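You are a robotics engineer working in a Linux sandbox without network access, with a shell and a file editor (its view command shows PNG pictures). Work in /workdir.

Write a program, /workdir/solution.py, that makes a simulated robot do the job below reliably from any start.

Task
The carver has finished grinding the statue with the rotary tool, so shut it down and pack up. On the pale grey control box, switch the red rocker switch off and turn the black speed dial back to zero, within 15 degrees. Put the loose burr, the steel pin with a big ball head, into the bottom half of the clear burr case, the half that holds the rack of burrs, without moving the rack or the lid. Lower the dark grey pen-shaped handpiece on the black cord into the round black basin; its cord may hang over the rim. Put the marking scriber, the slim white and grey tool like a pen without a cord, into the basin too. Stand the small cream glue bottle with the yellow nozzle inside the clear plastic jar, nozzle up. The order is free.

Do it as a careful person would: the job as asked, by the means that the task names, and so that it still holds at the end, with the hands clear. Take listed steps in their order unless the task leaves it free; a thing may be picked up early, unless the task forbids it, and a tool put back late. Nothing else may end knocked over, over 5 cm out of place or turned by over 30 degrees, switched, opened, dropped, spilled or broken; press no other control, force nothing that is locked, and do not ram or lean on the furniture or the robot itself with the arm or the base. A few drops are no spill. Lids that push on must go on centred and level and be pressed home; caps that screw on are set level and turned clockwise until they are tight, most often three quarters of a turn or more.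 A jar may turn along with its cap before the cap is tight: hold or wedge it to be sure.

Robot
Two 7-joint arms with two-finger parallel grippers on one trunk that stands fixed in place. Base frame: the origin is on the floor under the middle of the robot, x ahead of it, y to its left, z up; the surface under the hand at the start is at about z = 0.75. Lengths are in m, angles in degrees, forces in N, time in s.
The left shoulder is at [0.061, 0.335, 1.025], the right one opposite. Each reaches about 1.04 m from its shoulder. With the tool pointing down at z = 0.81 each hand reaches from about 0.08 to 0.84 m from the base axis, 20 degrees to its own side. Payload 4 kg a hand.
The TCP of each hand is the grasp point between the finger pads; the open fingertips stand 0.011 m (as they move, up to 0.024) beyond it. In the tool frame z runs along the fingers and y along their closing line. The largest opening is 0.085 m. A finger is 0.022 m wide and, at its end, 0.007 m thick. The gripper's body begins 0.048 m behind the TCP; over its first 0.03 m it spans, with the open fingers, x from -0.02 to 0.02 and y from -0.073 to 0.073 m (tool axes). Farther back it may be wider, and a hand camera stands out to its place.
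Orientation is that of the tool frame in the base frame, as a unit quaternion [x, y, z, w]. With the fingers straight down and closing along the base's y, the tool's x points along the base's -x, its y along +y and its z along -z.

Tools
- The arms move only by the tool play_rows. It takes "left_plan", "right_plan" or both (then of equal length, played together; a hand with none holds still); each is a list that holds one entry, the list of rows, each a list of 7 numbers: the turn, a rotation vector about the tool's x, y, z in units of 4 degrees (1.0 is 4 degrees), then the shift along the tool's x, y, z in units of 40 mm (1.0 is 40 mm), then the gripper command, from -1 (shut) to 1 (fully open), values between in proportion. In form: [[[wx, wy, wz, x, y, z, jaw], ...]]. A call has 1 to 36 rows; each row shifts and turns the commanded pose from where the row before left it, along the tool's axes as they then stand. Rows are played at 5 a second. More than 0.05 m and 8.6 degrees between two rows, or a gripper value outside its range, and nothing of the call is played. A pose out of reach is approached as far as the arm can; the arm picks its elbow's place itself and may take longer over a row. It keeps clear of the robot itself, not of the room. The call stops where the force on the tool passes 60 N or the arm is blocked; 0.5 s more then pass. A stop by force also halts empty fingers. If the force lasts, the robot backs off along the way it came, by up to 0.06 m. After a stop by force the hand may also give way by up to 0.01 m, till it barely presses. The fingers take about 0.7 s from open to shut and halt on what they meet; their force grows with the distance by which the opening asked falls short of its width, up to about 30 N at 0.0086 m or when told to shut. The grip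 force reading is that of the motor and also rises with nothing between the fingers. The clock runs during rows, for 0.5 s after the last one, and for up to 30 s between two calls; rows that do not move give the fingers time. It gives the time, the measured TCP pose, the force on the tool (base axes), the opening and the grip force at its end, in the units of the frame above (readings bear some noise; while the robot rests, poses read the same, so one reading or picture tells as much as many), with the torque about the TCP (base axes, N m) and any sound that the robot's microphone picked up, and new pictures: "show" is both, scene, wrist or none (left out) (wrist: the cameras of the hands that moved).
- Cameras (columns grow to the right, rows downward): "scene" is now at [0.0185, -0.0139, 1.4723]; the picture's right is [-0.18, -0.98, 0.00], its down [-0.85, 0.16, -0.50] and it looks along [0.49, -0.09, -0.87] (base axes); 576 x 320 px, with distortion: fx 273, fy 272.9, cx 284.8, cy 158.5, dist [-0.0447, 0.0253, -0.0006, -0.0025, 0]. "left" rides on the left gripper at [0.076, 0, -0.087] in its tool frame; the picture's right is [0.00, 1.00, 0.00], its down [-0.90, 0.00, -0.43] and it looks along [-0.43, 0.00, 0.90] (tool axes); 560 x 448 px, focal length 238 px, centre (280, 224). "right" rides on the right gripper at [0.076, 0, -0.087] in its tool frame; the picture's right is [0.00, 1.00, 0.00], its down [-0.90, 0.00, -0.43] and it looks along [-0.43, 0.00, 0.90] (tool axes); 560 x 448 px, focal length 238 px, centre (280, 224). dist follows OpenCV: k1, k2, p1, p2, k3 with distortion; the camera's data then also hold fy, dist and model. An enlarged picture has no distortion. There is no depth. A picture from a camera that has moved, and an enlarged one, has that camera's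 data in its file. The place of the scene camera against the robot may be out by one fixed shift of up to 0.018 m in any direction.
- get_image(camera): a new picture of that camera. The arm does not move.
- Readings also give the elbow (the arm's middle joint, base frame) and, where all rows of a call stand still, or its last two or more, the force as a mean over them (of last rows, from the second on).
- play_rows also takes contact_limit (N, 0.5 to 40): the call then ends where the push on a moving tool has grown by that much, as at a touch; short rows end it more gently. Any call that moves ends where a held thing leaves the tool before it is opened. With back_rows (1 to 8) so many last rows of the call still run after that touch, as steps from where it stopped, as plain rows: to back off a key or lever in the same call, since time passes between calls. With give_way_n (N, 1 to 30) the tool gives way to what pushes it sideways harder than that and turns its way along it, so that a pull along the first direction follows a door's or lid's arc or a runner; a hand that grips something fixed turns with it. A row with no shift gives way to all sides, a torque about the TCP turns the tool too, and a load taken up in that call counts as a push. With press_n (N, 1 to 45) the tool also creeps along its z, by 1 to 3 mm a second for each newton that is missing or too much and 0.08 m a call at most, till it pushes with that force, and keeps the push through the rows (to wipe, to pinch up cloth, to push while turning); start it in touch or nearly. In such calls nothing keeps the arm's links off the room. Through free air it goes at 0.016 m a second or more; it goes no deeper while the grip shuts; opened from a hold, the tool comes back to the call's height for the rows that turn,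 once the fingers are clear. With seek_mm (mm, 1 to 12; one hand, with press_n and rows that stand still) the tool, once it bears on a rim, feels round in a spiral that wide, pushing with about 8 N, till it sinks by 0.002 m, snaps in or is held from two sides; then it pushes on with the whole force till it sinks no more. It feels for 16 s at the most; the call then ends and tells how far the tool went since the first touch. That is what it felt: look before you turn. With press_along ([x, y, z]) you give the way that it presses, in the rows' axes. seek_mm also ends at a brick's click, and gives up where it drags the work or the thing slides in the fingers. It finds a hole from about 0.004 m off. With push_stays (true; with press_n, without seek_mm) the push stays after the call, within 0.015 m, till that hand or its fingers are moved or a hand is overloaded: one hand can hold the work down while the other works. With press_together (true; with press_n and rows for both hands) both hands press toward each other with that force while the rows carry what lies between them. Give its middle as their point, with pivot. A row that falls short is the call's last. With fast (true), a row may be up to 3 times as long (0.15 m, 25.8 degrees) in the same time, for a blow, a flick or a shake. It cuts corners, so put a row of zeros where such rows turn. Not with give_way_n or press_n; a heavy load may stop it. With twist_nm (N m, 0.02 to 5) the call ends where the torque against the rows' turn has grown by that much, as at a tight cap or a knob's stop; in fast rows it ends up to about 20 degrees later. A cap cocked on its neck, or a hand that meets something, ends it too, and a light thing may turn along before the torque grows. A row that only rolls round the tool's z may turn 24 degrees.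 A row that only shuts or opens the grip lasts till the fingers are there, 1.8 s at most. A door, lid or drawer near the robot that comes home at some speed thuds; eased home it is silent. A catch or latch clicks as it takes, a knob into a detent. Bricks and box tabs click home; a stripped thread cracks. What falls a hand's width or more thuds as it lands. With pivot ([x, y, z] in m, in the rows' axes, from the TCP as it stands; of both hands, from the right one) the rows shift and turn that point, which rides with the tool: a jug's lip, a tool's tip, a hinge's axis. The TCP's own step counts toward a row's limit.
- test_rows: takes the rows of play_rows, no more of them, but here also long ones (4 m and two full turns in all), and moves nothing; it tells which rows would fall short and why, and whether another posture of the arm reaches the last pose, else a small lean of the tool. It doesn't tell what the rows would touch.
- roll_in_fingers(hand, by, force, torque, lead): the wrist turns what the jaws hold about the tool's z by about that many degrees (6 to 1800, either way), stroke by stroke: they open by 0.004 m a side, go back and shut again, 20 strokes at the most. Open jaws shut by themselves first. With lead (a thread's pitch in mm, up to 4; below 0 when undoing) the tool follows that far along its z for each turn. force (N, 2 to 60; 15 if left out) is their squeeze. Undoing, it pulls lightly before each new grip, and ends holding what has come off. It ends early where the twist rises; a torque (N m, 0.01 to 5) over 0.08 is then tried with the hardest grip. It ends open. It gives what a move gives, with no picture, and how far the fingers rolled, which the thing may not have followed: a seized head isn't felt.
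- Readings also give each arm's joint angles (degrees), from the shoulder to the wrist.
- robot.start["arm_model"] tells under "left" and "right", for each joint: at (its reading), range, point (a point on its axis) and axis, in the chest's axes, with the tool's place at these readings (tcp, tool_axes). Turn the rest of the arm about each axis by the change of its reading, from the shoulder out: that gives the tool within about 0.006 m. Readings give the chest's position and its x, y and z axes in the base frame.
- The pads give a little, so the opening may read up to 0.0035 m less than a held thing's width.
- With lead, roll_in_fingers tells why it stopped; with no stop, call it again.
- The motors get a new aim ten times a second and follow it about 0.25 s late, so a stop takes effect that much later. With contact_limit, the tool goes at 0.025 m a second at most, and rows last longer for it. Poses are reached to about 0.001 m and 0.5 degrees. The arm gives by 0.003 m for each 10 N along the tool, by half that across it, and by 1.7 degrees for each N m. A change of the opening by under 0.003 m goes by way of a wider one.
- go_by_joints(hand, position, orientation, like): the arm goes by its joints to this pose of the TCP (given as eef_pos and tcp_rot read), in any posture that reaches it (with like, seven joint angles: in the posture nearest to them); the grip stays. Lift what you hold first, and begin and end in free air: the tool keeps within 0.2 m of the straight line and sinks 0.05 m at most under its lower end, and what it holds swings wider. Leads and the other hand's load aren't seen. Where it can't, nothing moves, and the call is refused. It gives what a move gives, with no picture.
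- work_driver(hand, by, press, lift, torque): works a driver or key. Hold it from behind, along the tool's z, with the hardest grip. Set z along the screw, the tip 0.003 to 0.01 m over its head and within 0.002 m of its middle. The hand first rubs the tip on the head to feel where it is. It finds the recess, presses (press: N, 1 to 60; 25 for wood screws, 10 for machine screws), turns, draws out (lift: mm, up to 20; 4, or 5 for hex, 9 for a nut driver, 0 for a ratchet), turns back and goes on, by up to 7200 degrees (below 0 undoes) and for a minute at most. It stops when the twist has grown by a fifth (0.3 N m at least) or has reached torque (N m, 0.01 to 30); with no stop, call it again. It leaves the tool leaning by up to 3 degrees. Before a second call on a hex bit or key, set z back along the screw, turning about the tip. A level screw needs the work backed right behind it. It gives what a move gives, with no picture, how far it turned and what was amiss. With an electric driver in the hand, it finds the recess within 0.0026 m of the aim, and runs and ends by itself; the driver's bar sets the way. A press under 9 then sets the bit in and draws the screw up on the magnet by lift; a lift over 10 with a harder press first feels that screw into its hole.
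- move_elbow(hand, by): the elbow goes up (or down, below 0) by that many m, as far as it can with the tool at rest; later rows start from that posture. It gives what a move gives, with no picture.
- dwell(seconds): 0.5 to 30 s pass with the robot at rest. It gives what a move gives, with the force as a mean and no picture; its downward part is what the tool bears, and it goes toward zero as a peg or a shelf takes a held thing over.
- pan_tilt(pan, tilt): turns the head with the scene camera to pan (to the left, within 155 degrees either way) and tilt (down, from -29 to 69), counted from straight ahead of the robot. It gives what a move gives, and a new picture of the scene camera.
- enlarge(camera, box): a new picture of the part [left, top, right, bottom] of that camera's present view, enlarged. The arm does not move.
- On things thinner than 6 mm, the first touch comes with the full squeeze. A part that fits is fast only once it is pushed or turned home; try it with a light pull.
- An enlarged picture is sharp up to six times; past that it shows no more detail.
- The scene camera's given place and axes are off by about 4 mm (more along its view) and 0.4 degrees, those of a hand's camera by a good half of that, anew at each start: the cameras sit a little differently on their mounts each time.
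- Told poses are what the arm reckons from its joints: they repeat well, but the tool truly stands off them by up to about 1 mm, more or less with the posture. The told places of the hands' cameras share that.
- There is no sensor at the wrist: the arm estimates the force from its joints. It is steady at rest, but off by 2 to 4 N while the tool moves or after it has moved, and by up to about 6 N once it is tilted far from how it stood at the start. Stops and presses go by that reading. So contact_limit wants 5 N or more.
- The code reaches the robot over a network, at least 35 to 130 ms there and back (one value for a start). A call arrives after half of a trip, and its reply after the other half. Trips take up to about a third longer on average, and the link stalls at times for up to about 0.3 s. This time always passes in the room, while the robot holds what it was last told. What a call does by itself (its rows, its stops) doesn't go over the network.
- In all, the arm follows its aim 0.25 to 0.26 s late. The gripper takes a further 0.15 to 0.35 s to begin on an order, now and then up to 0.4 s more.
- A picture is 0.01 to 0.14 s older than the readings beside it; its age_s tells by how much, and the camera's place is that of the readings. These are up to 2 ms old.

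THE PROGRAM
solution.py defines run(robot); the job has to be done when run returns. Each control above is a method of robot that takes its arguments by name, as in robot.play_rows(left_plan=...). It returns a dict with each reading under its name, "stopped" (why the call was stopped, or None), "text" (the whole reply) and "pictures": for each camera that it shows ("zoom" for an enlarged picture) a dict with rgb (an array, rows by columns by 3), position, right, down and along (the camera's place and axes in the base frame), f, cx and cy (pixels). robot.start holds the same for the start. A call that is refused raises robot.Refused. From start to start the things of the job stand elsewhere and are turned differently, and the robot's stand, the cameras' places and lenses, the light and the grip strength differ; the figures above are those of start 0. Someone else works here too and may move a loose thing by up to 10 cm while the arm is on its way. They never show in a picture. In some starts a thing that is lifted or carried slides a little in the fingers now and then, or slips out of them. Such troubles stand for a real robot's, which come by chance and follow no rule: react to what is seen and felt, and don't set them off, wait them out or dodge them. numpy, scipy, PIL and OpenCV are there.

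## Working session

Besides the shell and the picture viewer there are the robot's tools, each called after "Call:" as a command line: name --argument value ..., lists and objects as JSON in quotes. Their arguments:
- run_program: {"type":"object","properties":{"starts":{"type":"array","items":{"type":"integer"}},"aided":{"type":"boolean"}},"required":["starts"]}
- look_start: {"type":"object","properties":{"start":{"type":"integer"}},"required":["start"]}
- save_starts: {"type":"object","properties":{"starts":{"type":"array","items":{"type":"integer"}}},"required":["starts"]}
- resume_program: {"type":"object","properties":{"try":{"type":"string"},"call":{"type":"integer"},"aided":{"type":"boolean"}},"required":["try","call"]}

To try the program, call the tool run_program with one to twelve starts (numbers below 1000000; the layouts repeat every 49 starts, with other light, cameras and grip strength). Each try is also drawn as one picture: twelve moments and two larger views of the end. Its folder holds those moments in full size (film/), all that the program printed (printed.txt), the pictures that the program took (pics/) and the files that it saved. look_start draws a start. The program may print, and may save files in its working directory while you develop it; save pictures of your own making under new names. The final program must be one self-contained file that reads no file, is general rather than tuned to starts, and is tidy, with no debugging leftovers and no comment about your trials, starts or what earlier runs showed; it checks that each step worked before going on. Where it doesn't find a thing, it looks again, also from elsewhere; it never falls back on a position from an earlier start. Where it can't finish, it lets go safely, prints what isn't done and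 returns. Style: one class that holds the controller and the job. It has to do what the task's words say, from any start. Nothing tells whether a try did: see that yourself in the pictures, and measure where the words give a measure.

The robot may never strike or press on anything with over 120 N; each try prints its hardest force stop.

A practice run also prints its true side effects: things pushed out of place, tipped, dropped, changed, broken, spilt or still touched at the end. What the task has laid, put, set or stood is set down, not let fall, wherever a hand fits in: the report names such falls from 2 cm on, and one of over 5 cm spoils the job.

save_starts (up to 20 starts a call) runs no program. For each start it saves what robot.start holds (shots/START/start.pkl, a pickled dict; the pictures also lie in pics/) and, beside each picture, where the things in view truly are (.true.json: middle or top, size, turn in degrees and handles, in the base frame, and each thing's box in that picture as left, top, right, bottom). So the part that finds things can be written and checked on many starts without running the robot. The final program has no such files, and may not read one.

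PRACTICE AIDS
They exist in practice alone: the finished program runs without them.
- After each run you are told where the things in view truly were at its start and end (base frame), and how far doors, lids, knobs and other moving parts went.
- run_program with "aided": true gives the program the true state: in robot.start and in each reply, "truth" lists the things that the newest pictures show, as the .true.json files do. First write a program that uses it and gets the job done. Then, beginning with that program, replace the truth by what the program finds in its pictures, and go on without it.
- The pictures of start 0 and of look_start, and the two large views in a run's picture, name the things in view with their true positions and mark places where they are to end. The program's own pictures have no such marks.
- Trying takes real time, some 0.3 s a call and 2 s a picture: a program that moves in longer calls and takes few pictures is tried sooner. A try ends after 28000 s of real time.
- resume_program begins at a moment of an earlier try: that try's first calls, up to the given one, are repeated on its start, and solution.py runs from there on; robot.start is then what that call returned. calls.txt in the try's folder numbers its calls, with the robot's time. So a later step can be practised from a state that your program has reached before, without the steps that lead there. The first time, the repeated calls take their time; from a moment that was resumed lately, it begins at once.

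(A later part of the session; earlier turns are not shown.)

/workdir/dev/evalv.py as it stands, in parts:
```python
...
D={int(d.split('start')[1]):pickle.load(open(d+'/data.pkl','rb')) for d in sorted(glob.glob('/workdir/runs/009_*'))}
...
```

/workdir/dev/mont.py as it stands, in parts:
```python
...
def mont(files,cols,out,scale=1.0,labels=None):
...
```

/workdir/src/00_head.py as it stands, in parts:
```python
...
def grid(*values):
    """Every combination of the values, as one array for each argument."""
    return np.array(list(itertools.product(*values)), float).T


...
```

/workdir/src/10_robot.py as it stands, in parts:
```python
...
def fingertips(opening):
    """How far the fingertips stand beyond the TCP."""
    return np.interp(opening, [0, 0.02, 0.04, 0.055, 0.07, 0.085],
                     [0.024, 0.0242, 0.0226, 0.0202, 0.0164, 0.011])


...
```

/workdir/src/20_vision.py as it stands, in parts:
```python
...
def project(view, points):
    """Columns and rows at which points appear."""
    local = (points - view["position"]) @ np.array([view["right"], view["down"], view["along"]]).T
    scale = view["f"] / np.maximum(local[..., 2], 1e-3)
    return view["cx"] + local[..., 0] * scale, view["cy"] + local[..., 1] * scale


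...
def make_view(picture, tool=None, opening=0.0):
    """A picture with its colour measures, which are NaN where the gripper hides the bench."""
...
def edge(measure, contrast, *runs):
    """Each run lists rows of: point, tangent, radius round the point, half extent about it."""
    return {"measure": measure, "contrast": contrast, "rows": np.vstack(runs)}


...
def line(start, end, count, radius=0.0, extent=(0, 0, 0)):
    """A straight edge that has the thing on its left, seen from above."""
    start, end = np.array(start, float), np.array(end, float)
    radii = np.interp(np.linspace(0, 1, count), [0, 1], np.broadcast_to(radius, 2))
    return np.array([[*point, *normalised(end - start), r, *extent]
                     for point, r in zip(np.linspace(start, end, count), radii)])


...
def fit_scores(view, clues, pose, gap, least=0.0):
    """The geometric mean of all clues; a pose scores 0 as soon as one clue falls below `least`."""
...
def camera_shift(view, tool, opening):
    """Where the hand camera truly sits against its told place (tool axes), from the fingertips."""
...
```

```bash
cd /workdir; cat src/20_vision.py src/30_shapes.py
```

```text
# ---------------------------------------------------------------- pictures

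def project(view, points):
    """Columns and rows at which points appear."""
    local = (points - view["position"]) @ np.array([view["right"], view["down"], view["along"]]).T
    scale = view["f"] / np.maximum(local[..., 2], 1e-3)
    return view["cx"] + local[..., 0] * scale, view["cy"] + local[..., 1] * scale


def pixel_size(view, point):
    return float((point - view["position"]) @ view["along"]) / view["f"]


def make_view(picture, tool=None, opening=0.0):
    """A picture with its colour measures, which are NaN where the gripper hides the bench."""
    view = dict(picture)
    r, g, b = cv2.GaussianBlur(picture["rgb"].astype(np.float32), (0, 0), 0.7).transpose(2, 0, 1)
    measures = {"pale": (g - r) / (r + g + 8), "yellow": (g - b) / (g + b + 8),
                "light": np.log(g + b + 16), "dark": -np.log(r + 8)}
    measures["red"] = -measures["pale"]
    hidden = np.zeros(r.shape, np.uint8)
    if tool is not None:
        sections = gripper_sections(opening)[:4]
        for side, part in itertools.product((-1, 1), (slice(0, 3), slice(2, 4))):
            corners = [(x, side * y, z) for z, half, low, high in sections[part] for x in (low, high)
                       for y in (half + 0.001, opening / 2 - 0.001 if z > -0.05 else -0.01)]
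            outline = np.stack(project(view, tool[0] + np.array(corners) @ tool[1].T), -1)
            cv2.fillConvexPoly(hidden, cv2.convexHull(outline.astype(np.int32)), 1)
    for name, image in measures.items():
        view[name] = np.pad(np.where(hidden, np.nan, image), 1, constant_values=np.nan)
    return view


def sample(view, measure, points):
    image = view[measure]
    column, row = project(view, points)
    return image[np.clip(row + 1, 0, image.shape[0] - 1).astype(int),
                 np.clip(column + 1, 0, image.shape[1] - 1).astype(int)]


# ---------------------------------------------------------------- outlines
# A shape is a list of clues in the thing's own frame. An edge clue says that a measure is greater
# by `contrast` inside a silhouette than outside it; an area clue, that it exceeds a level.

def edge(measure, contrast, *runs):
    """Each run lists rows of: point, tangent, radius round the point, half extent about it."""
    return {"measure": measure, "contrast": contrast, "rows": np.vstack(runs)}


def area(measure, low, high, points):
    return {"measure": measure, "levels": (low, high), "rows": np.array(points, float)}


def line(start, end, count, radius=0.0, extent=(0, 0, 0)):
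    """A straight edge that has the thing on its left, seen from above."""
    start, end = np.array(start, float), np.array(end, float)
    radii = np.interp(np.linspace(0, 1, count), [0, 1], np.broadcast_to(radius, 2))
    return np.array([[*point, *normalised(end - start), r, *extent]
                     for point, r in zip(np.linspace(start, end, count), radii)])


def both_sides(run):
    return np.vstack([run, run * [1, 1, 1, -1, -1, -1, 1, 1, 1, 1]])


def tube(start, end, height, radius, count):
    """A round bar along x; the radius may be a pair, for its two ends."""
    return both_sides(line((start, 0, height), (end, 0, height), count, radius))


def ring(centre, radius, count, round_off=0.0, half_height=0.0):
    return np.array([[*(centre + (radius - round_off) * unit(a)), *unit(a + 90), round_off, 0, 0, half_height]
                     for a in np.linspace(0, 360, count, endpoint=False)])


def sides(corners, low, high, count):
    """The upright walls along a counter-clockwise path of corners."""
    path = np.array([(x, y, (low + high) / 2) for x, y in corners])
    return np.vstack([line(a + 0.12 * (b - a), b - 0.12 * (b - a), count, 0, (0, 0, (high - low) / 2))
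                      for a, b in zip(path, path[1:])])


def box(x0, x1, y0, y1, low, high, count):
    return sides([(x0, y0), (x1, y0), (x1, y1), (x0, y1), (x0, y0)], low, high, count)


def tube_end(x, height, half_width):
    """The flat end of a bar that lies along x, about the origin."""
    side = np.sign(x) * half_width
    return line((x, -side, height), (x, side, height), 3, 0, (0, 0, half_width))


def disc(centre, radius, count=8):
    return ring(np.array(centre, float), radius, count)[:, :3]


def agreement(view, clue, pose, gap):
    """How well a clue fits the picture at each pose, from 0 to 1; unseen parts count as doubtful."""
    position, R = pose[0][:, None].astype(np.float32), np.swapaxes(pose[1], 1, 2).astype(np.float32)
    rows = clue["rows"].astype(np.float32)
    points = position + rows[:, :3] @ R
    if "levels" in clue:
        low, high = clue["levels"]
        value = np.clip((sample(view, clue["measure"], points) - low) / (high - low), 0, 1)
    else:
        outward = normalised(np.cross(points - view["position"].astype(np.float32), rows[:, 3:6] @ R))
        extent, radius = rows[:, 7:] @ R, rows[:, 6:7]
        points = points + extent * np.sign((outward * extent).sum(-1, keepdims=True))
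        inset = np.where((radius > 0) & (radius < 0.002), radius, gap)
        step = (sample(view, clue["measure"], points + (radius - inset) * outward)
                - sample(view, clue["measure"], points + (radius + gap) * outward))
        value = np.tanh(np.maximum(step, 0) / clue["contrast"])
    return np.nan_to_num(value, nan=0.3).mean(1)


def fit_scores(view, clues, pose, gap, least=0.0):
    """The geometric mean of all clues; a pose scores 0 as soon as one clue falls below `least`."""
    scores = np.zeros(len(pose[0]))
    for first in range(0, len(scores), 20000):
        alive = np.arange(first, min(first + 20000, len(scores)))
        product = np.ones(len(alive))
        for clue in clues:
            value = agreement(view, clue, (pose[0][alive], pose[1][alive]), gap)
            alive, product = alive[value >= least], (product * (value + 1e-3))[value >= least]
        scores[alive] = product ** (1 / len(clues))
    return scores


def candidates(view, shape, centre, radius, count):
    """The few best rough poses of a shape within a radius of a place, at the height of that place."""
    step = shape["step"]
    offsets = np.arange(-radius, radius + step / 2, step)
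    places = centre + np.stack([*np.meshgrid(offsets, offsets), np.zeros((len(offsets),) * 2)], -1).reshape(-1, 3)
    measure, level, height = shape["seed"]
    places = places[(apart(places, centre) <= radius) & (sample(view, measure, places + height * UP) > level)]
    gap = max(0.8 * step, 1.3 * pixel_size(view, centre))
    found = []
    for heading in np.arange(0, 360, shape["turn"]):
        R = turn("z", heading)
        scores = fit_scores(view, shape["clues"], (places, np.broadcast_to(R, (len(places), 3, 3))), gap, 0.2)
        found += [(scores[i], places[i], R) for i in np.argsort(-scores)[:30] if scores[i] > 0.35]
    best = []
    for _, place, R in sorted(found, key=lambda entry: -entry[0]):
        if len(best) < count and all(apart(place, other[0]) > 0.012 for other in best):
            best.append((place, R))
    return best


def refine(view, shape, pose, slack=0.004):
    """The best pose near a rough one, and its score."""
    position, R = pose
    finest = max(0.0006, 1.2 * pixel_size(view, position))
    spread = np.arange(-3, 4) / 3
    while True:
        dx, dy, swing = grid(spread, spread, spread if shape["turn"] < 360 else [0])
        positions = position + slack * np.stack([dx, dy, 0 * dx], -1)
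        turned = turn("z", swing * np.degrees(slack / shape["size"])) @ R
        best = np.argmax(fit_scores(view, shape["clues"], (positions, turned), max(0.5 * slack, finest)))
        position, R = positions[best], turned[best]
        slack /= 2
        if slack < 0.0004:
            score = fit_scores(view, shape["clues"], (position[None], R[None]), max(0.0015, 1.3 * finest))[0]
            return (position, R), score


def camera_shift(view, tool, opening):
    """Where the hand camera truly sits against its told place (tool axes), from the fingertips."""
    tip, half, corner = fingertips(opening), opening / 2, 0.0035
    x, z = 0.011 - corner, tip - corner
    clue = edge("dark", 0.5,
                line((x, half + 0.005, z), (x, half + 0.001, z), 6, corner),
                line((x, -half - 0.001, z), (x, -half - 0.005, z), 6, corner),
                line((0.007, half, tip), (-0.007, half, tip), 8),
                line((-0.007, -half, tip), (0.007, -half, tip), 8))
    axes = np.array([view["right"], view["down"], view["along"]])
    shift, spread = np.zeros(3), np.arange(-5, 6) / 5
    for slack in (0.005, 0.002, 0.0008):
        shifts = shift + slack * grid(spread, spread, spread).T @ axes
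        pose = tool[0] - shifts, np.broadcast_to(tool[1], (len(shifts), 3, 3))
        scores = agreement(view, clue, pose, max(0.2 * slack, 0.0006))
        shift = shifts[np.argmax(scores)]
    return shift @ tool[1], scores.max()


# ---------------------------------------------------------------- the things
# Each thing's frame stands on the surface under its middle, with x along its length. A shape also
# has its size (radius), the search steps, a test for where its middle may be, and a pass mark.

def shape(size, step, turn_step, seed, mark, *clues):
    return {"size": size, "step": step, "turn": turn_step, "seed": seed, "mark": mark, "clues": clues}


ROCKER = np.array([-0.0605, 0.034, 0.089])  # the rocker's pivot, from the dial's axis
DIAL_GRIP, DIAL_TOP, DIAL_ZERO = 0.104, 0.116, 135.0
HANDPIECE_OUTLINE = np.vstack([tube(-0.066, -0.018, 0.0135, 0.0135, 6), tube(-0.006, 0.014, 0.0135, 0.0135, 3),
                               tube(0.026, 0.068, 0.0135, (0.012, 0.008), 6)])

SHAPES = {
    "control box": shape(
        0.09, 0.004, 4, ("pale", -0.2, 0.11), 0.7,
        edge("dark", 0.4, ring(0.106 * UP, 0.0187, 16, 0.003, 0.006)),
        edge("red", 0.25, box(-0.0735, -0.0475, 0.025, 0.043, 0.088, 0.094, 4)),
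        edge("pale", 0.15, box(-0.089, 0.051, -0.065, 0.065, 0.084, 0.084, 8))),
    "burr": shape(
        0.03, 0.002, 6, ("pale", -0.3, 0.0025), 0.62,
        edge("light", 0.3, both_sides(line((-0.023, 0, 0.0016), (0.016, 0, 0.0032), 8, 0.0015))),
        edge("pale", 0.1, both_sides(line((-0.023, 0, 0.0016), (0.016, 0, 0.0032), 8, 0.0015))),
        edge("pale", 0.1, ring(np.array([0.0225, 0, 0.0035]), 0.0035, 12, 0.0034)[np.r_[0:5, 8:12]]),
        edge("light", 0.3, tube_end(-0.026, 0.0015, 0.0005)),
        area("red", 0.1, 0.22, [(x, 0, 0) for x in (-0.036, -0.031, 0.031, 0.036)])),
    "case": shape(
        0.09, 0.004, 4, ("pale", -0.34, 0.004), 0.55,
        edge("light", 0.2, sides([(0.058, -0.0365), (0.058, 0.0365), (-0.058, 0.0365), (-0.058, -0.0365)], 0, 0.012, 10)),
        edge("light", 0.2, sides([(-0.058, -0.039), (-0.058, -0.112), (0.058, -0.112), (0.058, -0.039)], 0, 0.009, 10)),
        edge("dark", 0.25, both_sides(line((-0.05, -0.014, 0.014), (0.05, -0.014, 0.014), 12, 0.003, (0, 0.003, 0.009))))),
    "handpiece": shape(
        0.09, 0.004, 4, ("pale", -0.2, 0.0135), 0.65,
        edge("pale", 0.15, HANDPIECE_OUTLINE),
        edge("dark", 0.3, HANDPIECE_OUTLINE),
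        edge("pale", 0.15, line((-0.076, 0.012, 0.0135), (-0.076, 0.007, 0.0135), 3),
             line((-0.076, -0.007, 0.0135), (-0.076, -0.012, 0.0135), 3), tube_end(0.08, 0.0135, 0.001))),
    "scriber": shape(
        0.085, 0.003, 3, ("pale", -0.2, 0.008), 0.65,
        edge("light", 0.5, both_sides(line((-0.012, 0, 0.008), (0.056, 0, 0.0055), 8, 0.005))),
        edge("pale", 0.15, tube(-0.072, -0.03, 0.0095, 0.0095, 6)),
        edge("pale", 0.15, tube_end(-0.079, 0.0095, 0.005)),
        edge("light", 0.3, line((-0.015, 0.003, 0.012), (-0.015, -0.003, 0.012), 3), tube_end(0.062, 0.0055, 0.003))),
    "bottle": shape(
        0.05, 0.002, 360, ("yellow", 0.25, 0.06), 0.6,
        area("pale", -0.26, -0.18, disc((0, 0, 0.06), 0.005)),
        edge("yellow", 0.2, ring(0.0565 * UP, 0.009, 24, 0, 0.0055)),
        edge("light", 0.3, ring(0.018 * UP, 0.0175, 24, 0, 0.017))),
    "fallen bottle": shape(
        0.06, 0.003, 6, ("yellow", 0.2, 0.0175), 0.6,
        edge("yellow", 0.2, tube(-0.003, 0.004, 0.0175, 0.009, 4), tube(0.014, 0.02, 0.0175, 0.0033, 3)),
        edge("light", 0.3, tube(-0.052, -0.024, 0.0175, 0.0175, 6)),
        edge("light", 0.3, tube_end(-0.0565, 0.0175, 0.01))),
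    "jar": shape(
        0.06, 0.002, 360, ("pale", -0.4, 0.094), 0.55,
        edge("light", 0.25, both_sides(ring(0.0935 * UP, 0.0372, 36, 0.0012))),
        edge("pale", 0.05, ring(0.002 * UP, 0.033, 36))),
    "basin": shape(
        0.12, 0.005, 360, ("pale", -0.3, 0.072), 0.6,
        area("pale", -0.22, -0.14, disc((0, 0, 0.072), 0.09, 12)),
        edge("dark", 0.4, ring(0.07 * UP, 0.115, 48, 0, 0.002)),
        edge("pale", 0.12, ring(0.07 * UP, 0.115, 48, 0, 0.002))),
}
```

```bash
cd /workdir; cat dev/base.py dev/evalv.py dev/t1.py dev/mont.py dev/util.py; cat solution.py | tail -80
```

```text
import numpy as np, cv2, pickle
from scipy.spatial.transform import Rotation as Rot
R0 = np.diag([-1.0, 1.0, -1.0])
SH = {'left': np.array([0.061, 0.335, 1.025]), 'right': np.array([0.061, -0.335, 1.025])}
def unit(a): a=np.radians(a); return np.array([np.cos(a), np.sin(a), 0.0])
def ori(yaw, lean=0.0, toward=0.0):
    """tool down, turned by yaw; fingers lean toward heading"""
    return Rot.from_rotvec(np.radians(lean) * unit(toward - 90)).as_matrix() @ Rot.from_euler('z', yaw, degrees=True).as_matrix() @ R0
def split(R):
    ax = np.cross([0, 0, -1.0], R[:, 2]); s = np.linalg.norm(ax)
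    rv = ax / s * np.arctan2(s, -R[2, 2]) if s > 1e-9 else np.zeros(3)
    Y = Rot.from_rotvec(-rv).as_matrix() @ R @ R0
    return np.degrees(np.arctan2(Y[1, 0], Y[0, 0])), rv
class B:
    def __init__(s, robot):
        s.r = robot; s.last = robot.start; s.jaw = {h: float(np.clip(robot.start[h+'_grip_width']/0.0425-1,-1,1)) for h in ('left','right')}
        s.T = {}; s.log=open('log.txt','w')
        s.note(robot.start)
    def p(s,*a):
        print(*a,file=s.log,flush=True)
    def note(s, rep):
        s.last = {**s.last, **rep}
        for t in rep.get('truth') or []:
            s.T[t['name'] + ('_top' if 'top' in t else '')] = t
        return rep
    def pose(s, h):
        return np.array(s.last[h + '_eef_pos'], float), Rot.from_quat(s.last[h + '_tcp_rot']).as_matrix()
    def unwrap(s, h, p, R):
        yaw, rv = split(R); w = p - 0.31 * R[:, 2] - SH[h]; az = np.degrees(np.arctan2(w[1], w[0]))
        return az + (yaw - az) % 360, rv
    def path(s, h, p0, Ra, p1, Rb, step, turn):
        y0, l0 = s.unwrap(h, p0, Ra); y1, l1 = s.unwrap(h, p1, Rb)
        ang = np.hypot(y1 - y0, np.degrees(np.linalg.norm(l1 - l0)))
        n = int(max(1, np.ceil(np.linalg.norm(p1 - p0) / step), np.ceil(ang / turn)))
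        return [(p0 + (p1 - p0) * t, Rot.from_rotvec(l0 + (l1 - l0) * t).as_matrix() @ ori(y0 + (y1 - y0) * t)) for t in np.arange(1, n + 1) / n]
    def follow(s, h, poses, hold=0, **kw):
        poses = list(poses) + [poses[-1]] * hold
        while poses:
            p, R = s.pose(h); rows = []
            for q, Q in poses[:36]:
                rows.append([float(x) for x in (*(np.degrees(Rot.from_matrix(R.T @ Q).as_rotvec()) / 4), *(R.T @ (q - p) / 0.04), s.jaw[h])]); p, R = q, Q
            rep = s.note(s.r.play_rows(**{h + '_plan': [rows]}, **kw)); poses = poses[36:]
            if rep['stopped']: break
        p1, R1 = s.pose(h)
        s.p(f"t={rep['time_s']} {h[0]} at {np.round(p1,4)} err {np.round((p1-p)*1000,1)} {np.degrees(Rot.from_matrix(R1.T@R).magnitude()):.1f}d F {rep[h+'_wrist_force']} M {rep[h+'_wrist_torque']} w {rep[h+'_grip_width']} g {rep[h+'_grasp_force']} q {np.round(rep[h+'_joint angles']).astype(int)} stop {str(rep['stopped'])[:90]}")
        extra=[l for l in rep['text'].split('\n') if not l.startswith(('left_','right_','time_s','chest','head','left j','right j','stopped in'))]
        if extra: s.p('   ',extra)
        return rep
    def move(s, h, p=None, R=None, width=None, step=0.045, turn=7.5, hold=0, **kw):
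        p0, Ra = s.pose(h)
        p = p0 if p is None else np.array(p, float); R = Ra if R is None else R
        if width is not None: s.jaw[h] = float(np.clip(width / 0.0425 - 1, -1, 1))
        return s.follow(h, s.path(h, p0, Ra, p, R, step, turn), hold, **kw)
    def grip(s, h, width):
        s.jaw[h] = float(np.clip(width / 0.0425 - 1, -1, 1))
        return s.follow(h, [s.pose(h)], 1)
    def pic(s, cam):
        return s.note(s.r.get_image(camera=cam))['pictures'][cam]
    def zoom(s, cam, box):
        return s.note(s.r.enlarge(camera=cam, box=[int(round(b)) for b in box]))['pictures']['zoom']
    def proj(s, pic, P):
        d = np.asarray(P, float) - pic['position']
        z = d @ pic['along']
        return np.stack([pic['cx'] + pic['f'] * (d @ pic['right']) / z, pic['cy'] + pic['f'] * (d @ pic['down']) / z], -1)
    def zoom_at(s, cam, pic, P, half):
        u, v = s.proj(pic, P); H, W = pic['rgb'].shape[:2]
        hw, hh = half, half*H/W
        u = np.clip(u, hw, W-hw); v = np.clip(v, hh, H-hh)
        return s.zoom(cam, [u-hw, v-hh, u+hw, v+hh])
    def look(s, h, P, dist, R):
        """camera axis through P"""
        cam = np.array([0.076, 0, -0.087]); al = np.array([-0.43, 0, 0.9028])
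        return s.move(h, np.array(P) - R @ (cam + al * dist), R)
import sys,time; sys.path.insert(0,'/workdir/dev')
import util; from util import mont,glob,pickle
exec(''.join(open(f).read() for f in sorted(glob.glob('/workdir/src/[0-3]*.py'))))
D={int(d.split('start')[1]):pickle.load(open(d+'/data.pkl','rb')) for d in sorted(glob.glob('/workdir/runs/009_*'))}
NAME={'control box':'speed dial','burr':'round burr','case':'burr case_top','handpiece':'rotary handpiece','scriber':'marking scriber','bottle':'glue bottle','jar':'plastic jar','basin':'black rubber basin_top'}
def true(T,n):
    t=T[NAME[n]]; c=np.array(t.get('centre',t.get('top'))); c[2]=BENCH
    return c,{'control box':0,'burr':0,'handpiece':36,'scriber':98}.get(n,t.get('yaw',0) if n=='case' else 0)
def draw(view,shp,pose,scale=1):
    im=cv2.resize(view['rgb'][...,::-1],None,fx=scale,fy=scale,interpolation=cv2.INTER_CUBIC).copy()
    for k,c in enumerate(shp['clues']):
        rows=c['rows']; pts=pose[0]+rows[:,:3]@pose[1].T
        if 'levels' not in c:
            o=normalised(np.cross(pts-view['position'],rows[:,3:6]@pose[1].T)); e=rows[:,7:]@pose[1].T
            pts=pts+e*np.sign((o*e).sum(-1,keepdims=True))+rows[:,6:7]*o
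        for u,v in zip(*project(view,pts)):
            if abs(u)<3000 and abs(v)<3000: cv2.circle(im,(int(u*scale),int(v*scale)),1,[(0,255,0),(255,255,0),(255,0,255),(0,255,255),(255,0,0)][k%5],-1)
    return im
def clue_scores(view,shp,pose):
    g=max(0.0015,1.3*max(0.0006,1.2*pixel_size(view,pose[0])))
    return np.round([agreement(view,c,(pose[0][None],pose[1][None]),g)[0] for c in shp['clues']],2)
exec(open('/workdir/dev/evalv.py').read())
for s in sorted(D):
  for h in ('right','left'):
    r=[]
    for e in D[s]:
        if e['hand']==h and e['width']>0.03:
            sh,sc=camera_shift(make_view(e['pic']),(e['P'],e['R']),e['width']); r.append(f"{e['tag']} {np.round(sh*1000,1)} {sc:.2f}")
    print(s,h[0],' | '.join(r))
import sys,cv2,numpy as np
def mont(files,cols,out,scale=1.0,labels=None):
    ims=[cv2.imread(f) if isinstance(f,str) else f for f in files]
    ims=[cv2.resize(i,None,fx=scale,fy=scale,interpolation=cv2.INTER_CUBIC if scale>1 else cv2.INTER_AREA) for i in ims]
    h=max(i.shape[0] for i in ims); w=max(i.shape[1] for i in ims)
    rows=(len(ims)+cols-1)//cols
    M=np.zeros((rows*h,cols*w,3),np.uint8)
    for k,i in enumerate(ims):
        r,c=divmod(k,cols); M[r*h:r*h+i.shape[0],c*w:c*w+i.shape[1]]=i
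        if labels: cv2.putText(M,str(labels[k]),(c*w+3,r*h+14),0,0.5,(0,255,255),1,cv2.LINE_AA)
    cv2.imwrite(out,M)
if __name__=='__main__':
    mont(sys.argv[4:],int(sys.argv[2]),sys.argv[1],float(sys.argv[3]),[f[-22:] for f in sys.argv[4:]])
import json,cv2,numpy as np,glob,os,pickle,sys
sys.path.insert(0,'/workdir/dev')
from mont import mont
def load(f):
    f=f.replace('.png','')
    j=json.load(open(f+'.json')); p={k:(np.array(v) if isinstance(v,list) else v) for k,v in j.items()}
    p['rgb']=cv2.imread(f+'.png')[...,::-1].copy(); return p
def proj(p,G):
    d=np.asarray(G,float)-p['position']; dd=d@p['along']
    return np.stack([p['cx']+p['f']*(d@p['right'])/dd, p['cy']+p['f']*(d@p['down'])/dd],-1)
def back(p,u,v,z):
    r=p['along']+(u-p['cx'])/p['f']*p['right']+(v-p['cy'])/p['f']*p['down']
    return p['position']+r*(z-p['position'][2])/r[2]
def plane(p,O,a,b,ra,rb,r,grid=0.01):
    s=np.arange(ra[0],ra[1],r); t=np.arange(rb[1],rb[0],-r)
    G=np.array(O)+s[None,:,None]*np.array(a)+t[:,None,None]*np.array(b)
    uv=proj(p,G)-0.5
    im=cv2.remap(p['rgb'][...,::-1],uv[...,0].astype('f4'),uv[...,1].astype('f4'),cv2.INTER_CUBIC).copy()
    if grid:
        ov=im.copy()
        for x in np.arange(np.ceil(ra[0]/grid)*grid,ra[1],grid): 
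            c=int(round((x-ra[0])/r)); cv2.line(ov,(c,0),(c,len(t)),(255,255,0) if abs(x)<1e-6 else (0,200,0),1)
        for y in np.arange(np.ceil(rb[0]/grid)*grid,rb[1],grid): 
            c=int(round((rb[1]-y)/r)); cv2.line(ov,(0,c),(len(s),c),(255,255,0) if abs(y)<1e-6 else (0,200,0),1)
        im=cv2.addWeighted(im,0.6,ov,0.4,0)
    return im
def unit(a): a=np.radians(a); return np.array([np.cos(a),np.sin(a),0.])
        return np.array(s.last[h + '_eef_pos'], float), Rot.from_quat(s.last[h + '_tcp_rot']).as_matrix()
    def unwrap(s, h, p, R):
        yaw, rv = split(R); w = p - 0.31 * R[:, 2] - SH[h]; az = np.degrees(np.arctan2(w[1], w[0]))
        return az + (yaw - az) % 360, rv
    def path(s, h, p0, Ra, p1, Rb, step, turn):
        y0, l0 = s.unwrap(h, p0, Ra); y1, l1 = s.unwrap(h, p1, Rb)
        ang = np.hypot(y1 - y0, np.degrees(np.linalg.norm(l1 - l0)))
        n = int(max(1, np.ceil(np.linalg.norm(p1 - p0) / step), np.ceil(ang / turn)))
        return [(p0 + (p1 - p0) * t, Rot.from_rotvec(l0 + (l1 - l0) * t).as_matrix() @ ori(y0 + (y1 - y0) * t)) for t in np.arange(1, n + 1) / n]
    def follow(s, h, poses, hold=0, **kw):
        poses = list(poses) + [poses[-1]] * hold
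        while poses:
            p, R = s.pose(h); rows = []
            for q, Q in poses[:36]:
                rows.append([float(x) for x in (*(np.degrees(Rot.from_matrix(R.T @ Q).as_rotvec()) / 4), *(R.T @ (q - p) / 0.04), s.jaw[h])]); p, R = q, Q
            rep = s.note(s.r.play_rows(**{h + '_plan': [rows]}, **kw)); poses = poses[36:]
            if rep['stopped']: break
        p1, R1 = s.pose(h)
        s.p(f"t={rep['time_s']} {h[0]} at {np.round(p1,4)} err {np.round((p1-p)*1000,1)} {np.degrees(Rot.from_matrix(R1.T@R).magnitude()):.1f}d F {rep[h+'_wrist_force']} M {rep[h+'_wrist_torque']} w {rep[h+'_grip_width']} g {rep[h+'_grasp_force']} q {np.round(rep[h+'_joint angles']).astype(int)} stop {str(rep['stopped'])[:90]}")
        extra=[l for l in rep['text'].split('\n') if not l.startswith(('left_','right_','time_s','chest','head','left j','right j','stopped in'))]
        if extra: s.p('   ',extra)
        return rep
    def move(s, h, p=None, R=None, width=None, step=0.045, turn=7.5, hold=0, **kw):
        p0, Ra = s.pose(h)
        p = p0 if p is None else np.array(p, float); R = Ra if R is None else R
        if width is not None: s.jaw[h] = float(np.clip(width / 0.0425 - 1, -1, 1))
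        return s.follow(h, s.path(h, p0, Ra, p, R, step, turn), hold, **kw)
    def grip(s, h, width):
        s.jaw[h] = float(np.clip(width / 0.0425 - 1, -1, 1))
        return s.follow(h, [s.pose(h)], 1)
    def pic(s, cam):
        return s.note(s.r.get_image(camera=cam))['pictures'][cam]
    def zoom(s, cam, box):
        return s.note(s.r.enlarge(camera=cam, box=[int(round(b)) for b in box]))['pictures']['zoom']
    def proj(s, pic, P):
        d = np.asarray(P, float) - pic['position']
        z = d @ pic['along']
        return np.stack([pic['cx'] + pic['f'] * (d @ pic['right']) / z, pic['cy'] + pic['f'] * (d @ pic['down']) / z], -1)
    def zoom_at(s, cam, pic, P, half):
        u, v = s.proj(pic, P); H, W = pic['rgb'].shape[:2]
        hw, hh = half, half*H/W
        u = np.clip(u, hw, W-hw); v = np.clip(v, hh, H-hh)
        return s.zoom(cam, [u-hw, v-hh, u+hw, v+hh])
    def look(s, h, P, dist, R):
        """camera axis through P"""
        cam = np.array([0.076, 0, -0.087]); al = np.array([-0.43, 0, 0.9028])
        return s.move(h, np.array(P) - R @ (cam + al * dist), R)
import time, copy
UP=np.array([0,0,1.0])
def run(robot):
    t0=time.time()
    b = B(robot); T = b.T; out=[]
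    def pos(n):
        t=T[n]; return np.array(t.get('centre',t.get('top')))
    def shoot(h,tag,names):
        q=b.pic(h); P,R=b.pose(h); zs={}
        for n,half in names:
            if n not in T: continue
            c=pos(n); d=(c-q['position'])@q['along']; u,v=b.proj(q,c)
            if 0<u<560 and 0<v<400: zs[n]=b.zoom_at(h,q,c,np.clip(half*q['f']/d,47,275))
        out.append(dict(tag=tag,hand=h,pic=q,zooms=zs,P=P,R=R,width=b.last[h+'_grip_width'],truth=copy.deepcopy(T)))
        b.p(tag,round(time.time()-t0))
    def hover(h,G,yaw,back,width,lean=0,toward=0):
        R=ori(yaw,lean,toward); P=G-back*R[:,2]
        v=P-0.31*R[:,2]-SH[h]
        if np.linalg.norm(v)<0.265: P[2]+=np.sqrt(0.265**2-v[0]**2-v[1]**2)-v[2]
        b.move(h,P,R,width=width,hold=1)
    near=lambda a:(a-90)%180+90
    b.move('right',[0.36,-0.25,1.05],ori(180)); shoot('right','A',[('round burr',0.05),('burr case_top',0.14)])
    b.move('right',[0.66,-0.28,1.03],ori(180,25,0)); shoot('right','B',[('speed dial',0.14)])
    hover('right',pos('round burr'),180,0.11,0.018); shoot('right','hburr',[('round burr',0.05)])
    cy=T['burr case_top']['yaw']
    hover('right',pos('burr case_top')+0.017*unit(cy+90),near(cy),0.12,0.003,15,cy-90); shoot('right','hcase',[('burr case_top',0.12)])
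    b.move('left',[0.38,0.28,1.08],ori(180)); shoot('left','C',[('glue bottle',0.07),('plastic jar',0.08)])
    b.move('left',[0.6,0.22,1.06],ori(180,10,0)); shoot('left','D',[('rotary handpiece',0.13),('marking scriber',0.12)])
    hover('left',pos('marking scriber')-0.032*unit(98),98,0.15,0.045); shoot('left','hscr',[])
    hover('left',pos('black rubber basin_top'),130,0.16,0.028); shoot('left','hbasin',[])
    hover('left',pos('plastic jar'),180,0.16,0.018); shoot('left','hjar',[('plastic jar',0.08)])
    hover('left',pos('glue bottle'),180,0.14,0.04); shoot('left','hglue',[('glue bottle',0.07)])
    pickle.dump(out,open('data.pkl','wb'))
```

```bash
cd /workdir; cat > dev/t2.py <<'EOF'
exec(open('/workdir/dev/evalv.py').read())
ims=[];lab=[]
for s in (1,4,27):
    for e in D[s]:
        if e['tag'] in ('B','hburr','hscr'):
            v=e['pic']; w=e['width']; tip=fingertips(w)
            pts=np.array([(x,sy*y,tip) for sy in(-1,1) for x in (-0.011,0.011) for y in (w/2,w/2+0.0065)])
            u,r=project(v,e['P']+pts@e['R'].T)
            im=cv2.resize(v['rgb'][210:370,150:410,::-1],None,fx=2.5,fy=2.5,interpolation=cv2.INTER_CUBIC).copy()
            for a,b in zip(u,r): cv2.circle(im,(int((a-150)*2.5),int((b-210)*2.5)),2,(0,255,0),-1)
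            ims.append(im); lab.append(f"{s} {e['tag']} {w}")
mont(ims,3,'view/a.png',1,lab)
EOF
python3 dev/t2.py
```

```text
(no output)
```

View /workdir/view/a.png

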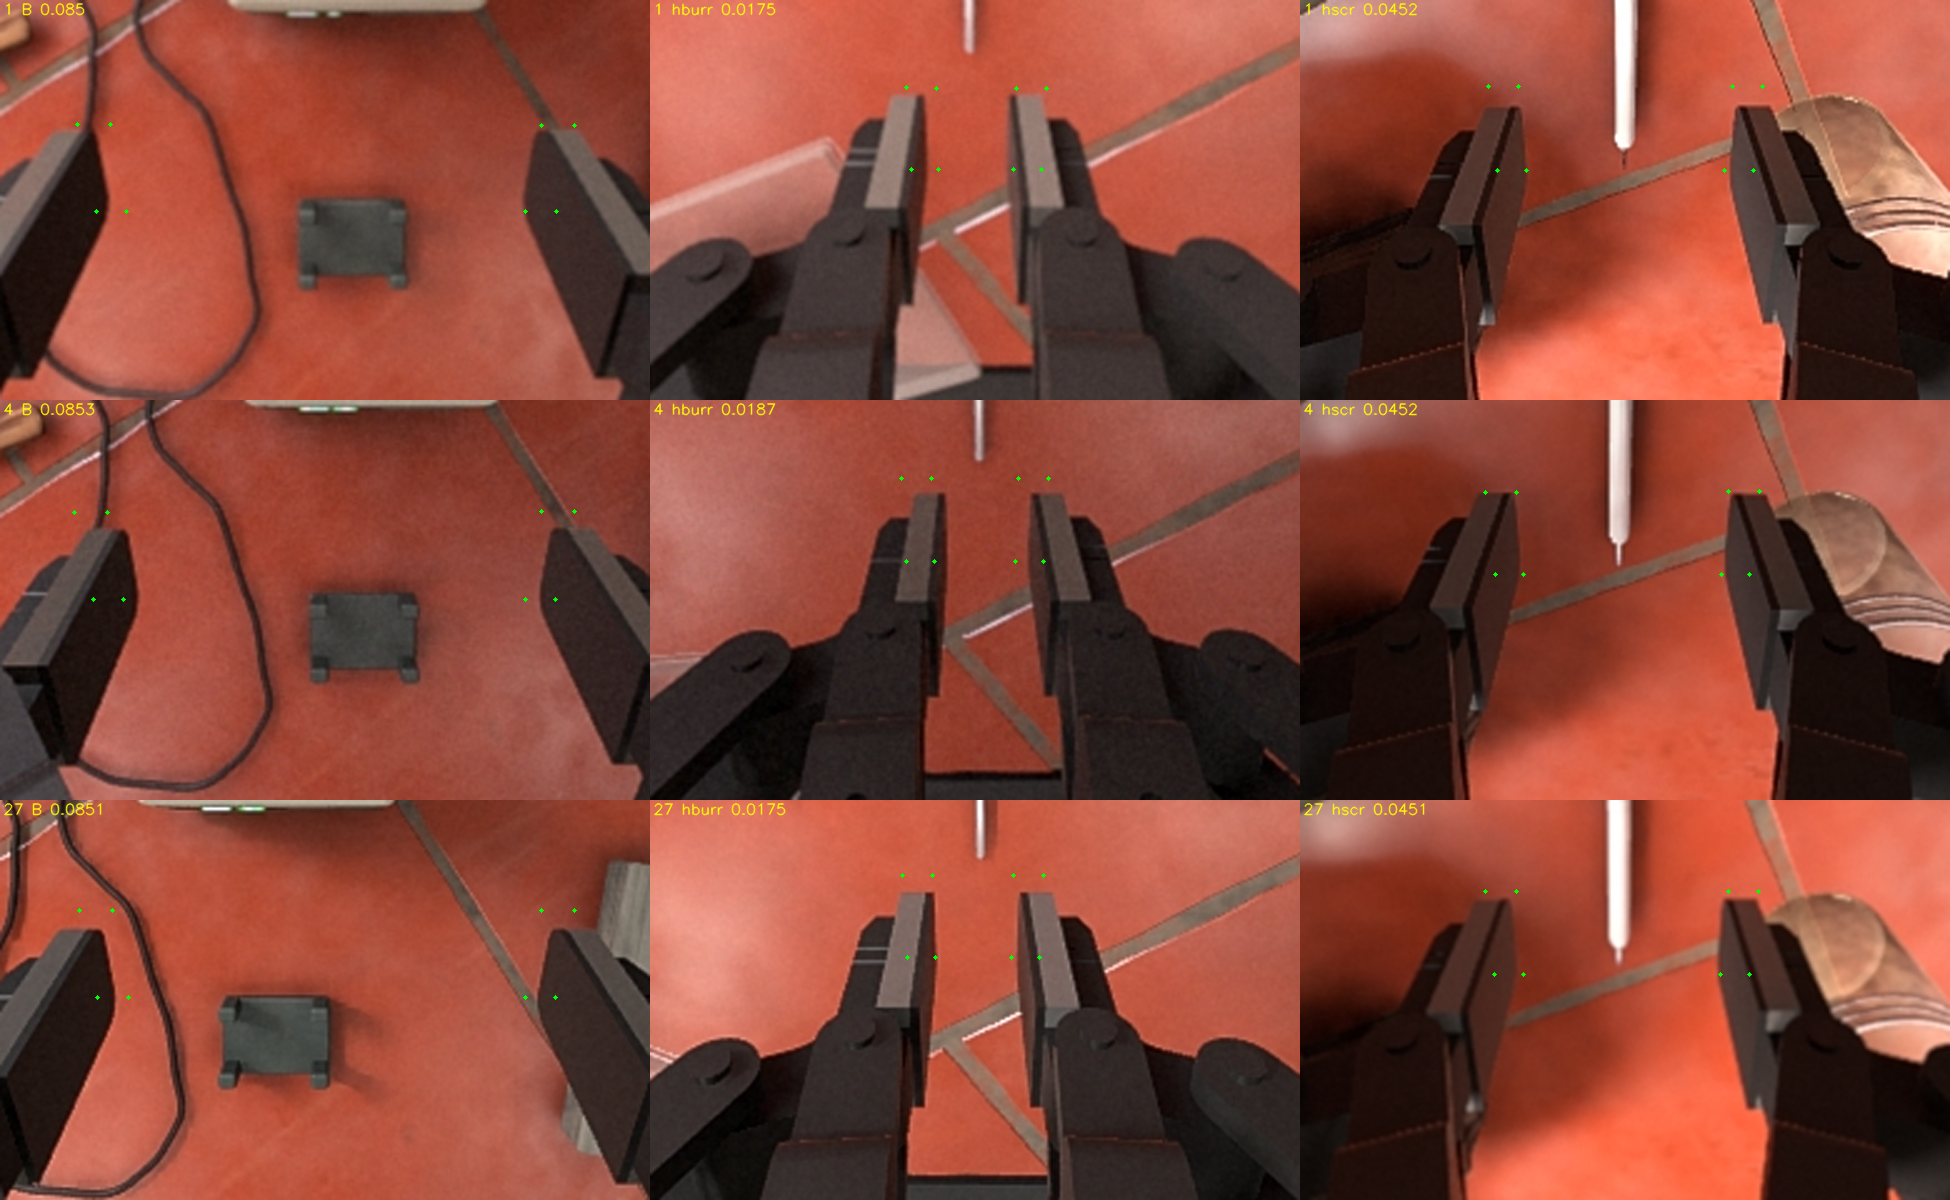

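```bash
cd /workdir; cat > dev/t3.py <<'EOF'
exec(open('/workdir/dev/evalv.py').read())
AX=np.array([[0,1,0],[-0.9028,0,-0.43],[-0.43,0,0.9028]])
for s in sorted(D):
  for h in ('right','left'):
    r=[]
    for e in D[s]:
        if e['hand']==h and e['tag'] in('B','D','hscr','hburr','A','C'):
            sh,sc=camera_shift(make_view(e['pic']),(e['P'],e['R']),e['width']); r.append(f"{e['tag']} {np.round(AX@sh*1000,1)} {sc:.2f}")
    print(s,h[0],' | '.join(r))
e=D[1][1]; print(e['pic'].keys(), e['pic']['f'],e['pic']['cx'],e['pic']['cy'], D[4][1]['pic']['f'], (e['pic']['position']-e['P'])@e['R'], e['pic']['along']@e['R'])
for s in D: e=D[s][1]; print(s,e['pic']['f'],e['pic']['cx'],e['pic']['cy'],np.round((e['pic']['position']-e['P'])@e['R'],4), np.round(e['pic']['along']@e['R'],4), e['pic'].get('dist'))
EOF
python3 dev/t3.py
```

```text
1 r A [ 4.2  1.8 -0.5] 0.64 | B [ 2.2 -0.1  3.4] 0.71 | hburr [ 2.  -0.4  3. ] 0.59
1 l C [-1.2  2.8  7.6] 0.61 | D [ 0.4 -2.2  1.2] 0.66 | hscr [-0.6 -2.8  1.7] 0.77
2 r A [ 2.4  1.4 -1.8] 0.71 | B [ 2.2 -1.4 -2.3] 0.81 | hburr [ 2.4 -1.4 -1.8] 0.72
2 l C [-3.   2.   5.5] 0.63 | D [ 0.2 -0.6 -5.5] 0.80 | hscr [-0.6  0.4 -3.2] 0.78
4 r A [-2.8 -0.8 -2.3] 0.67 | B [-3.2 -2.5 -2.1] 0.76 | hburr [-2.8 -2.   2.1] 0.77
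4 l C [ 3.6  1.  -4.9] 0.65 | D [ 0.2 -0.2  2.1] 0.76 | hscr [0.  1.  3.3] 0.80
7 r A [ 4.   6.  -0.7] 0.46 | B [-1.4 -0.4  1.7] 0.91 | hburr [-1.4  0.6  5.6] 0.84
7 l C [-0.8 -2.9 -0.6] 0.45 | D [-3.2 -2.   6.1] 0.61 | hscr [ 0.8 -2.6 -1.4] 0.67
18 r A [ 2.4 -0.2  0.6] 0.47 | B [1.8 0.8 1. ] 0.85 | hburr [2. 1. 4.] 0.78
18 l C [-0.7  0.5  3.4] 0.51 | D [-0.2  0.6  1.8] 0.56 | hscr [-1.2  0.4  4.1] 0.84
27 r A [ 3.5 -0.8 -5.2] 0.59 | B [ 0.1 -1.6  5.8] 0.89 | hburr [-0.6 -1.8  6.2] 0.76
27 l C [ 3.6 -0.2 -4.6] 0.64 | D [ 1.2 -1.6  0. ] 0.69 | hscr [ 1.  -0.4  0.5] 0.73
40 r A [ 0.7  5.  -1.8] 0.44 | B [-1.4 -1.4  0.1] 0.83 | hburr [-1.4 -1.   1. ] 0.68
40 l C [-3.8 -1.4  0.2] 0.44 | D [-3.7 -1.2 -0.4] 0.46 | hscr [-2.6  0.4 -0.2] 0.73
45 r A [-1.2  0.6 -2.6] 0.50 | B [-0.  -1.3 -5.2] 0.75 | hburr [ 0.2 -0.6 -3. ] 0.71
45 l C [-3.4  2.7  6.1] 0.63 | D [-2.2 -1.8 -0.3] 0.77 | hscr [-2.  -0.4  0.4] 0.74
dict_keys(['position', 'right', 'down', 'along', 'f', 'cx', 'cy', 'age_s', 'rgb']) 237.7 280.0 224.0 237.7 [ 0.07737516 -0.00011278 -0.08720076] [-0.42979301 -0.00125677  0.90293251]
1 237.7 280.0 224.0 [ 0.0774 -0.0001 -0.0872] [-0.4298 -0.0013  0.9029] None
18 237.7 280.0 224.0 [ 0.0768 -0.0007 -0.0872] [-4.290e-01 -7.000e-04  9.033e-01] None
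2 237.7 280.0 224.0 [ 0.0758 -0.0016 -0.0881] [-0.4291  0.0015  0.9033] None
27 237.7 280.0 224.0 [ 0.0749 -0.0001 -0.0891] [-0.4281 -0.0024  0.9038] None
4 237.7 280.0 224.0 [ 0.0749  0.0003 -0.088 ] [-0.4298 -0.001   0.9029] None
40 237.7 280.0 224.0 [ 0.0751  0.0008 -0.0874] [-0.4323  0.0015  0.9017] None
45 237.7 280.0 224.0 [ 0.0745 -0.0002 -0.0894] [-0.424   0.0017  0.9057] None
7 237.7 280.0 224.0 [ 0.0741  0.001  -0.0876] [-4.296e-01 -1.000e-04  9.030e-01] None
```

```bash
cd /workdir; python3 - <<'EOF'
s=open('src/20_vision.py').read()
i=s.index('def camera_shift')
s=s[:i]+'''CAMERA_SHIFTS = grid(np.arange(-15, 16) * 0.0004, np.arange(-15, 16) * 0.0004, np.arange(-6, 7) * 0.0015).T


def fingertip_fit(view, tool, opening):
    """How well the empty fingertips match a picture for each of the camera's possible shifts."""
    tip, half, corner = fingertips(opening), opening / 2, 0.0035
    x, z = 0.011 - corner, tip - corner
    ends = (line((x, half + 0.005, z), (x, half + 0.001, z), 4, corner),
            line((x, -half - 0.001, z), (x, -half - 0.005, z), 4, corner))
    pads = line((0.007, half, tip), (-0.007, half, tip), 4), line((-0.007, -half, tip), (0.007, -half, tip), 4)
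    clues = [edge(measure, contrast, *part) for part in (ends, pads)
             for measure, contrast in (("dark", 0.8), ("pale", 0.2))]
    shifts = CAMERA_SHIFTS @ np.array([view["right"], view["down"], view["along"]])
    return fit_scores(view, clues, (tool[0] - shifts, np.broadcast_to(tool[1], (len(shifts), 3, 3))), 0.0006) ** 4


'''
open('src/20_vision.py','w').write(s)
EOF
cat > dev/t3.py <<'EOF'
exec(open('/workdir/dev/evalv.py').read())
for s in sorted(D):
  for h in ('right','left'):
    r=[]; tot=0
    for e in D[s]:
        if e['hand']==h and e['width']>0.015:
            t=time.time();f=fingertip_fit(make_view(e['pic']),(e['P'],e['R']),e['width']); tot=tot+f; r.append(f"{e['tag']} {np.round(CAMERA_SHIFTS[f.argmax()]*1000,1)} {f.max():.2f}")
    print(s,h[0],np.round(CAMERA_SHIFTS[tot.argmax()]*1000,1),' | '.join(r))
print(time.time()-t)
EOF
python3 dev/t3.py
```

```text
1 r [2.4 0.8 4.5] A [ 5.6  0.4 -4.5] 0.00 | B [2.4 0.8 4.5] 0.04 | hburr [2.4 0.8 9. ] 0.05
1 l [ 0.4 -2.   1.5] C [ 5.2 -0.4 -7.5] 0.00 | D [ 0.4 -1.6  1.5] 0.06 | hscr [-0.4 -3.2  3. ] 0.05 | hbasin [-6.  -5.2 -9. ] 0.00 | hjar [ 0.  -1.2  9. ] 0.04 | hglue [-1.6 -1.2  9. ] 0.00
2 r [ 2.4 -0.8  0. ] A [ 4.8 -0.8 -9. ] 0.00 | B [ 2.4 -0.8  0. ] 0.12 | hburr [ 2.8 -0.8  4.5] 0.07
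2 l [ 0.4  0.4 -3. ] C [ 0.8  1.2 -4.5] 0.01 | D [ 0.8  0.4 -3. ] 0.08 | hscr [-0.4  0.  -1.5] 0.05 | hbasin [-5.6 -5.6 -7.5] 0.00 | hjar [0.8 0.4 3. ] 0.05 | hglue [ 0.4  0.  -1.5] 0.02
4 r [-2.4 -2.4 -1.5] A [-1.2 -2.4 -9. ] 0.00 | B [-2.8 -1.6  0. ] 0.07 | hburr [-2.8 -1.6  6. ] 0.08
4 l [0.  0.4 3. ] C [ 3.6  0.4 -3. ] 0.04 | D [0.8 0.  3. ] 0.07 | hscr [0.  0.4 3. ] 0.06 | hbasin [-5.2 -4.  -9. ] 0.00 | hjar [0.8 0.8 7.5] 0.06 | hglue [0.4 0.8 6. ] 0.05
7 r [-0.8 -0.4  1.5] A [ 2.4  4.4 -6. ] 0.00 | B [-0.8 -0.4  1.5] 0.09 | hburr [-1.2  0.8  9. ] 0.11
7 l [ 0.4 -2.4  4.5] C [-3.2  5.6  9. ] 0.00 | D [-3.2 -1.6  9. ] 0.00 | hscr [ 0.8 -3.2 -1.5] 0.05 | hbasin [-3.2 -6.  -7.5] 0.00 | hjar [ 0.4 -2.4  4.5] 0.07 | hglue [-0.4 -0.8  4.5] 0.00
18 r [2.4 0.8 1.5] A [ 6.   5.6 -6. ] 0.00 | B [2.4 0.8 1.5] 0.11 | hburr [2.4 0.8 7.5] 0.09
18 l [0.  1.6 9. ] C [-2.8  1.2  9. ] 0.00 | D [ 3.6 -0.4 -6. ] 0.02 | hscr [-1.2  0.   4.5] 0.07 | hbasin [-5.6  2.   7.5] 0.00 | hjar [0.  1.6 9. ] 0.07 | hglue [-0.4  1.6  7.5] 0.04
27 r [ 0.  -1.2  7.5] A [ 0.8 -0.8  1.5] 0.00 | B [ 0.4 -1.6  7.5] 0.12 | hburr [-0.4 -1.6  9. ] 0.07
27 l [ 1.2 -0.8  1.5] C [ 5.6 -1.2 -7.5] 0.03 | D [ 1.2 -1.6  0. ] 0.04 | hscr [ 1.2 -0.8  1.5] 0.05 | hbasin [-3.2 -4.4 -9. ] 0.00 | hjar [ 1.2 -0.4  7.5] 0.05 | hglue [-0.4 -1.2  4.5] 0.00
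40 r [-0.8 -0.8  1.5] A [4.8 5.2 9. ] 0.00 | B [-0.8 -0.8  1.5] 0.10 | hburr [-1.2 -0.4  7.5] 0.08
40 l [-2.8  0.   6. ] C [-5.2  0.4  4.5] 0.00 | D [-5.2  1.2  7.5] 0.00 | hscr [-2.4  0.   1.5] 0.02 | hbasin [5.6 4.4 7.5] 0.00 | hjar [-2.8  0.   6. ] 0.07 | hglue [-3.2 -0.4 -1.5] 0.00
45 r [ 0.  -0.4 -1.5] A [-1.6  0.8 -1.5] 0.00 | B [ 0.4 -0.4 -3. ] 0.06 | hburr [0.4 0.  3. ] 0.07
45 l [-1.6 -0.8  1.5] C [-4.8  1.6  9. ] 0.00 | D [-2.  -0.8  1.5] 0.08 | hscr [-2.  -0.8  1.5] 0.03 | hbasin [-5.6 -3.6  4.5] 0.00 | hjar [-1.6 -0.8  1.5] 0.03 | hglue [-2.   0.   4.5] 0.03
0.0664975643157959
```

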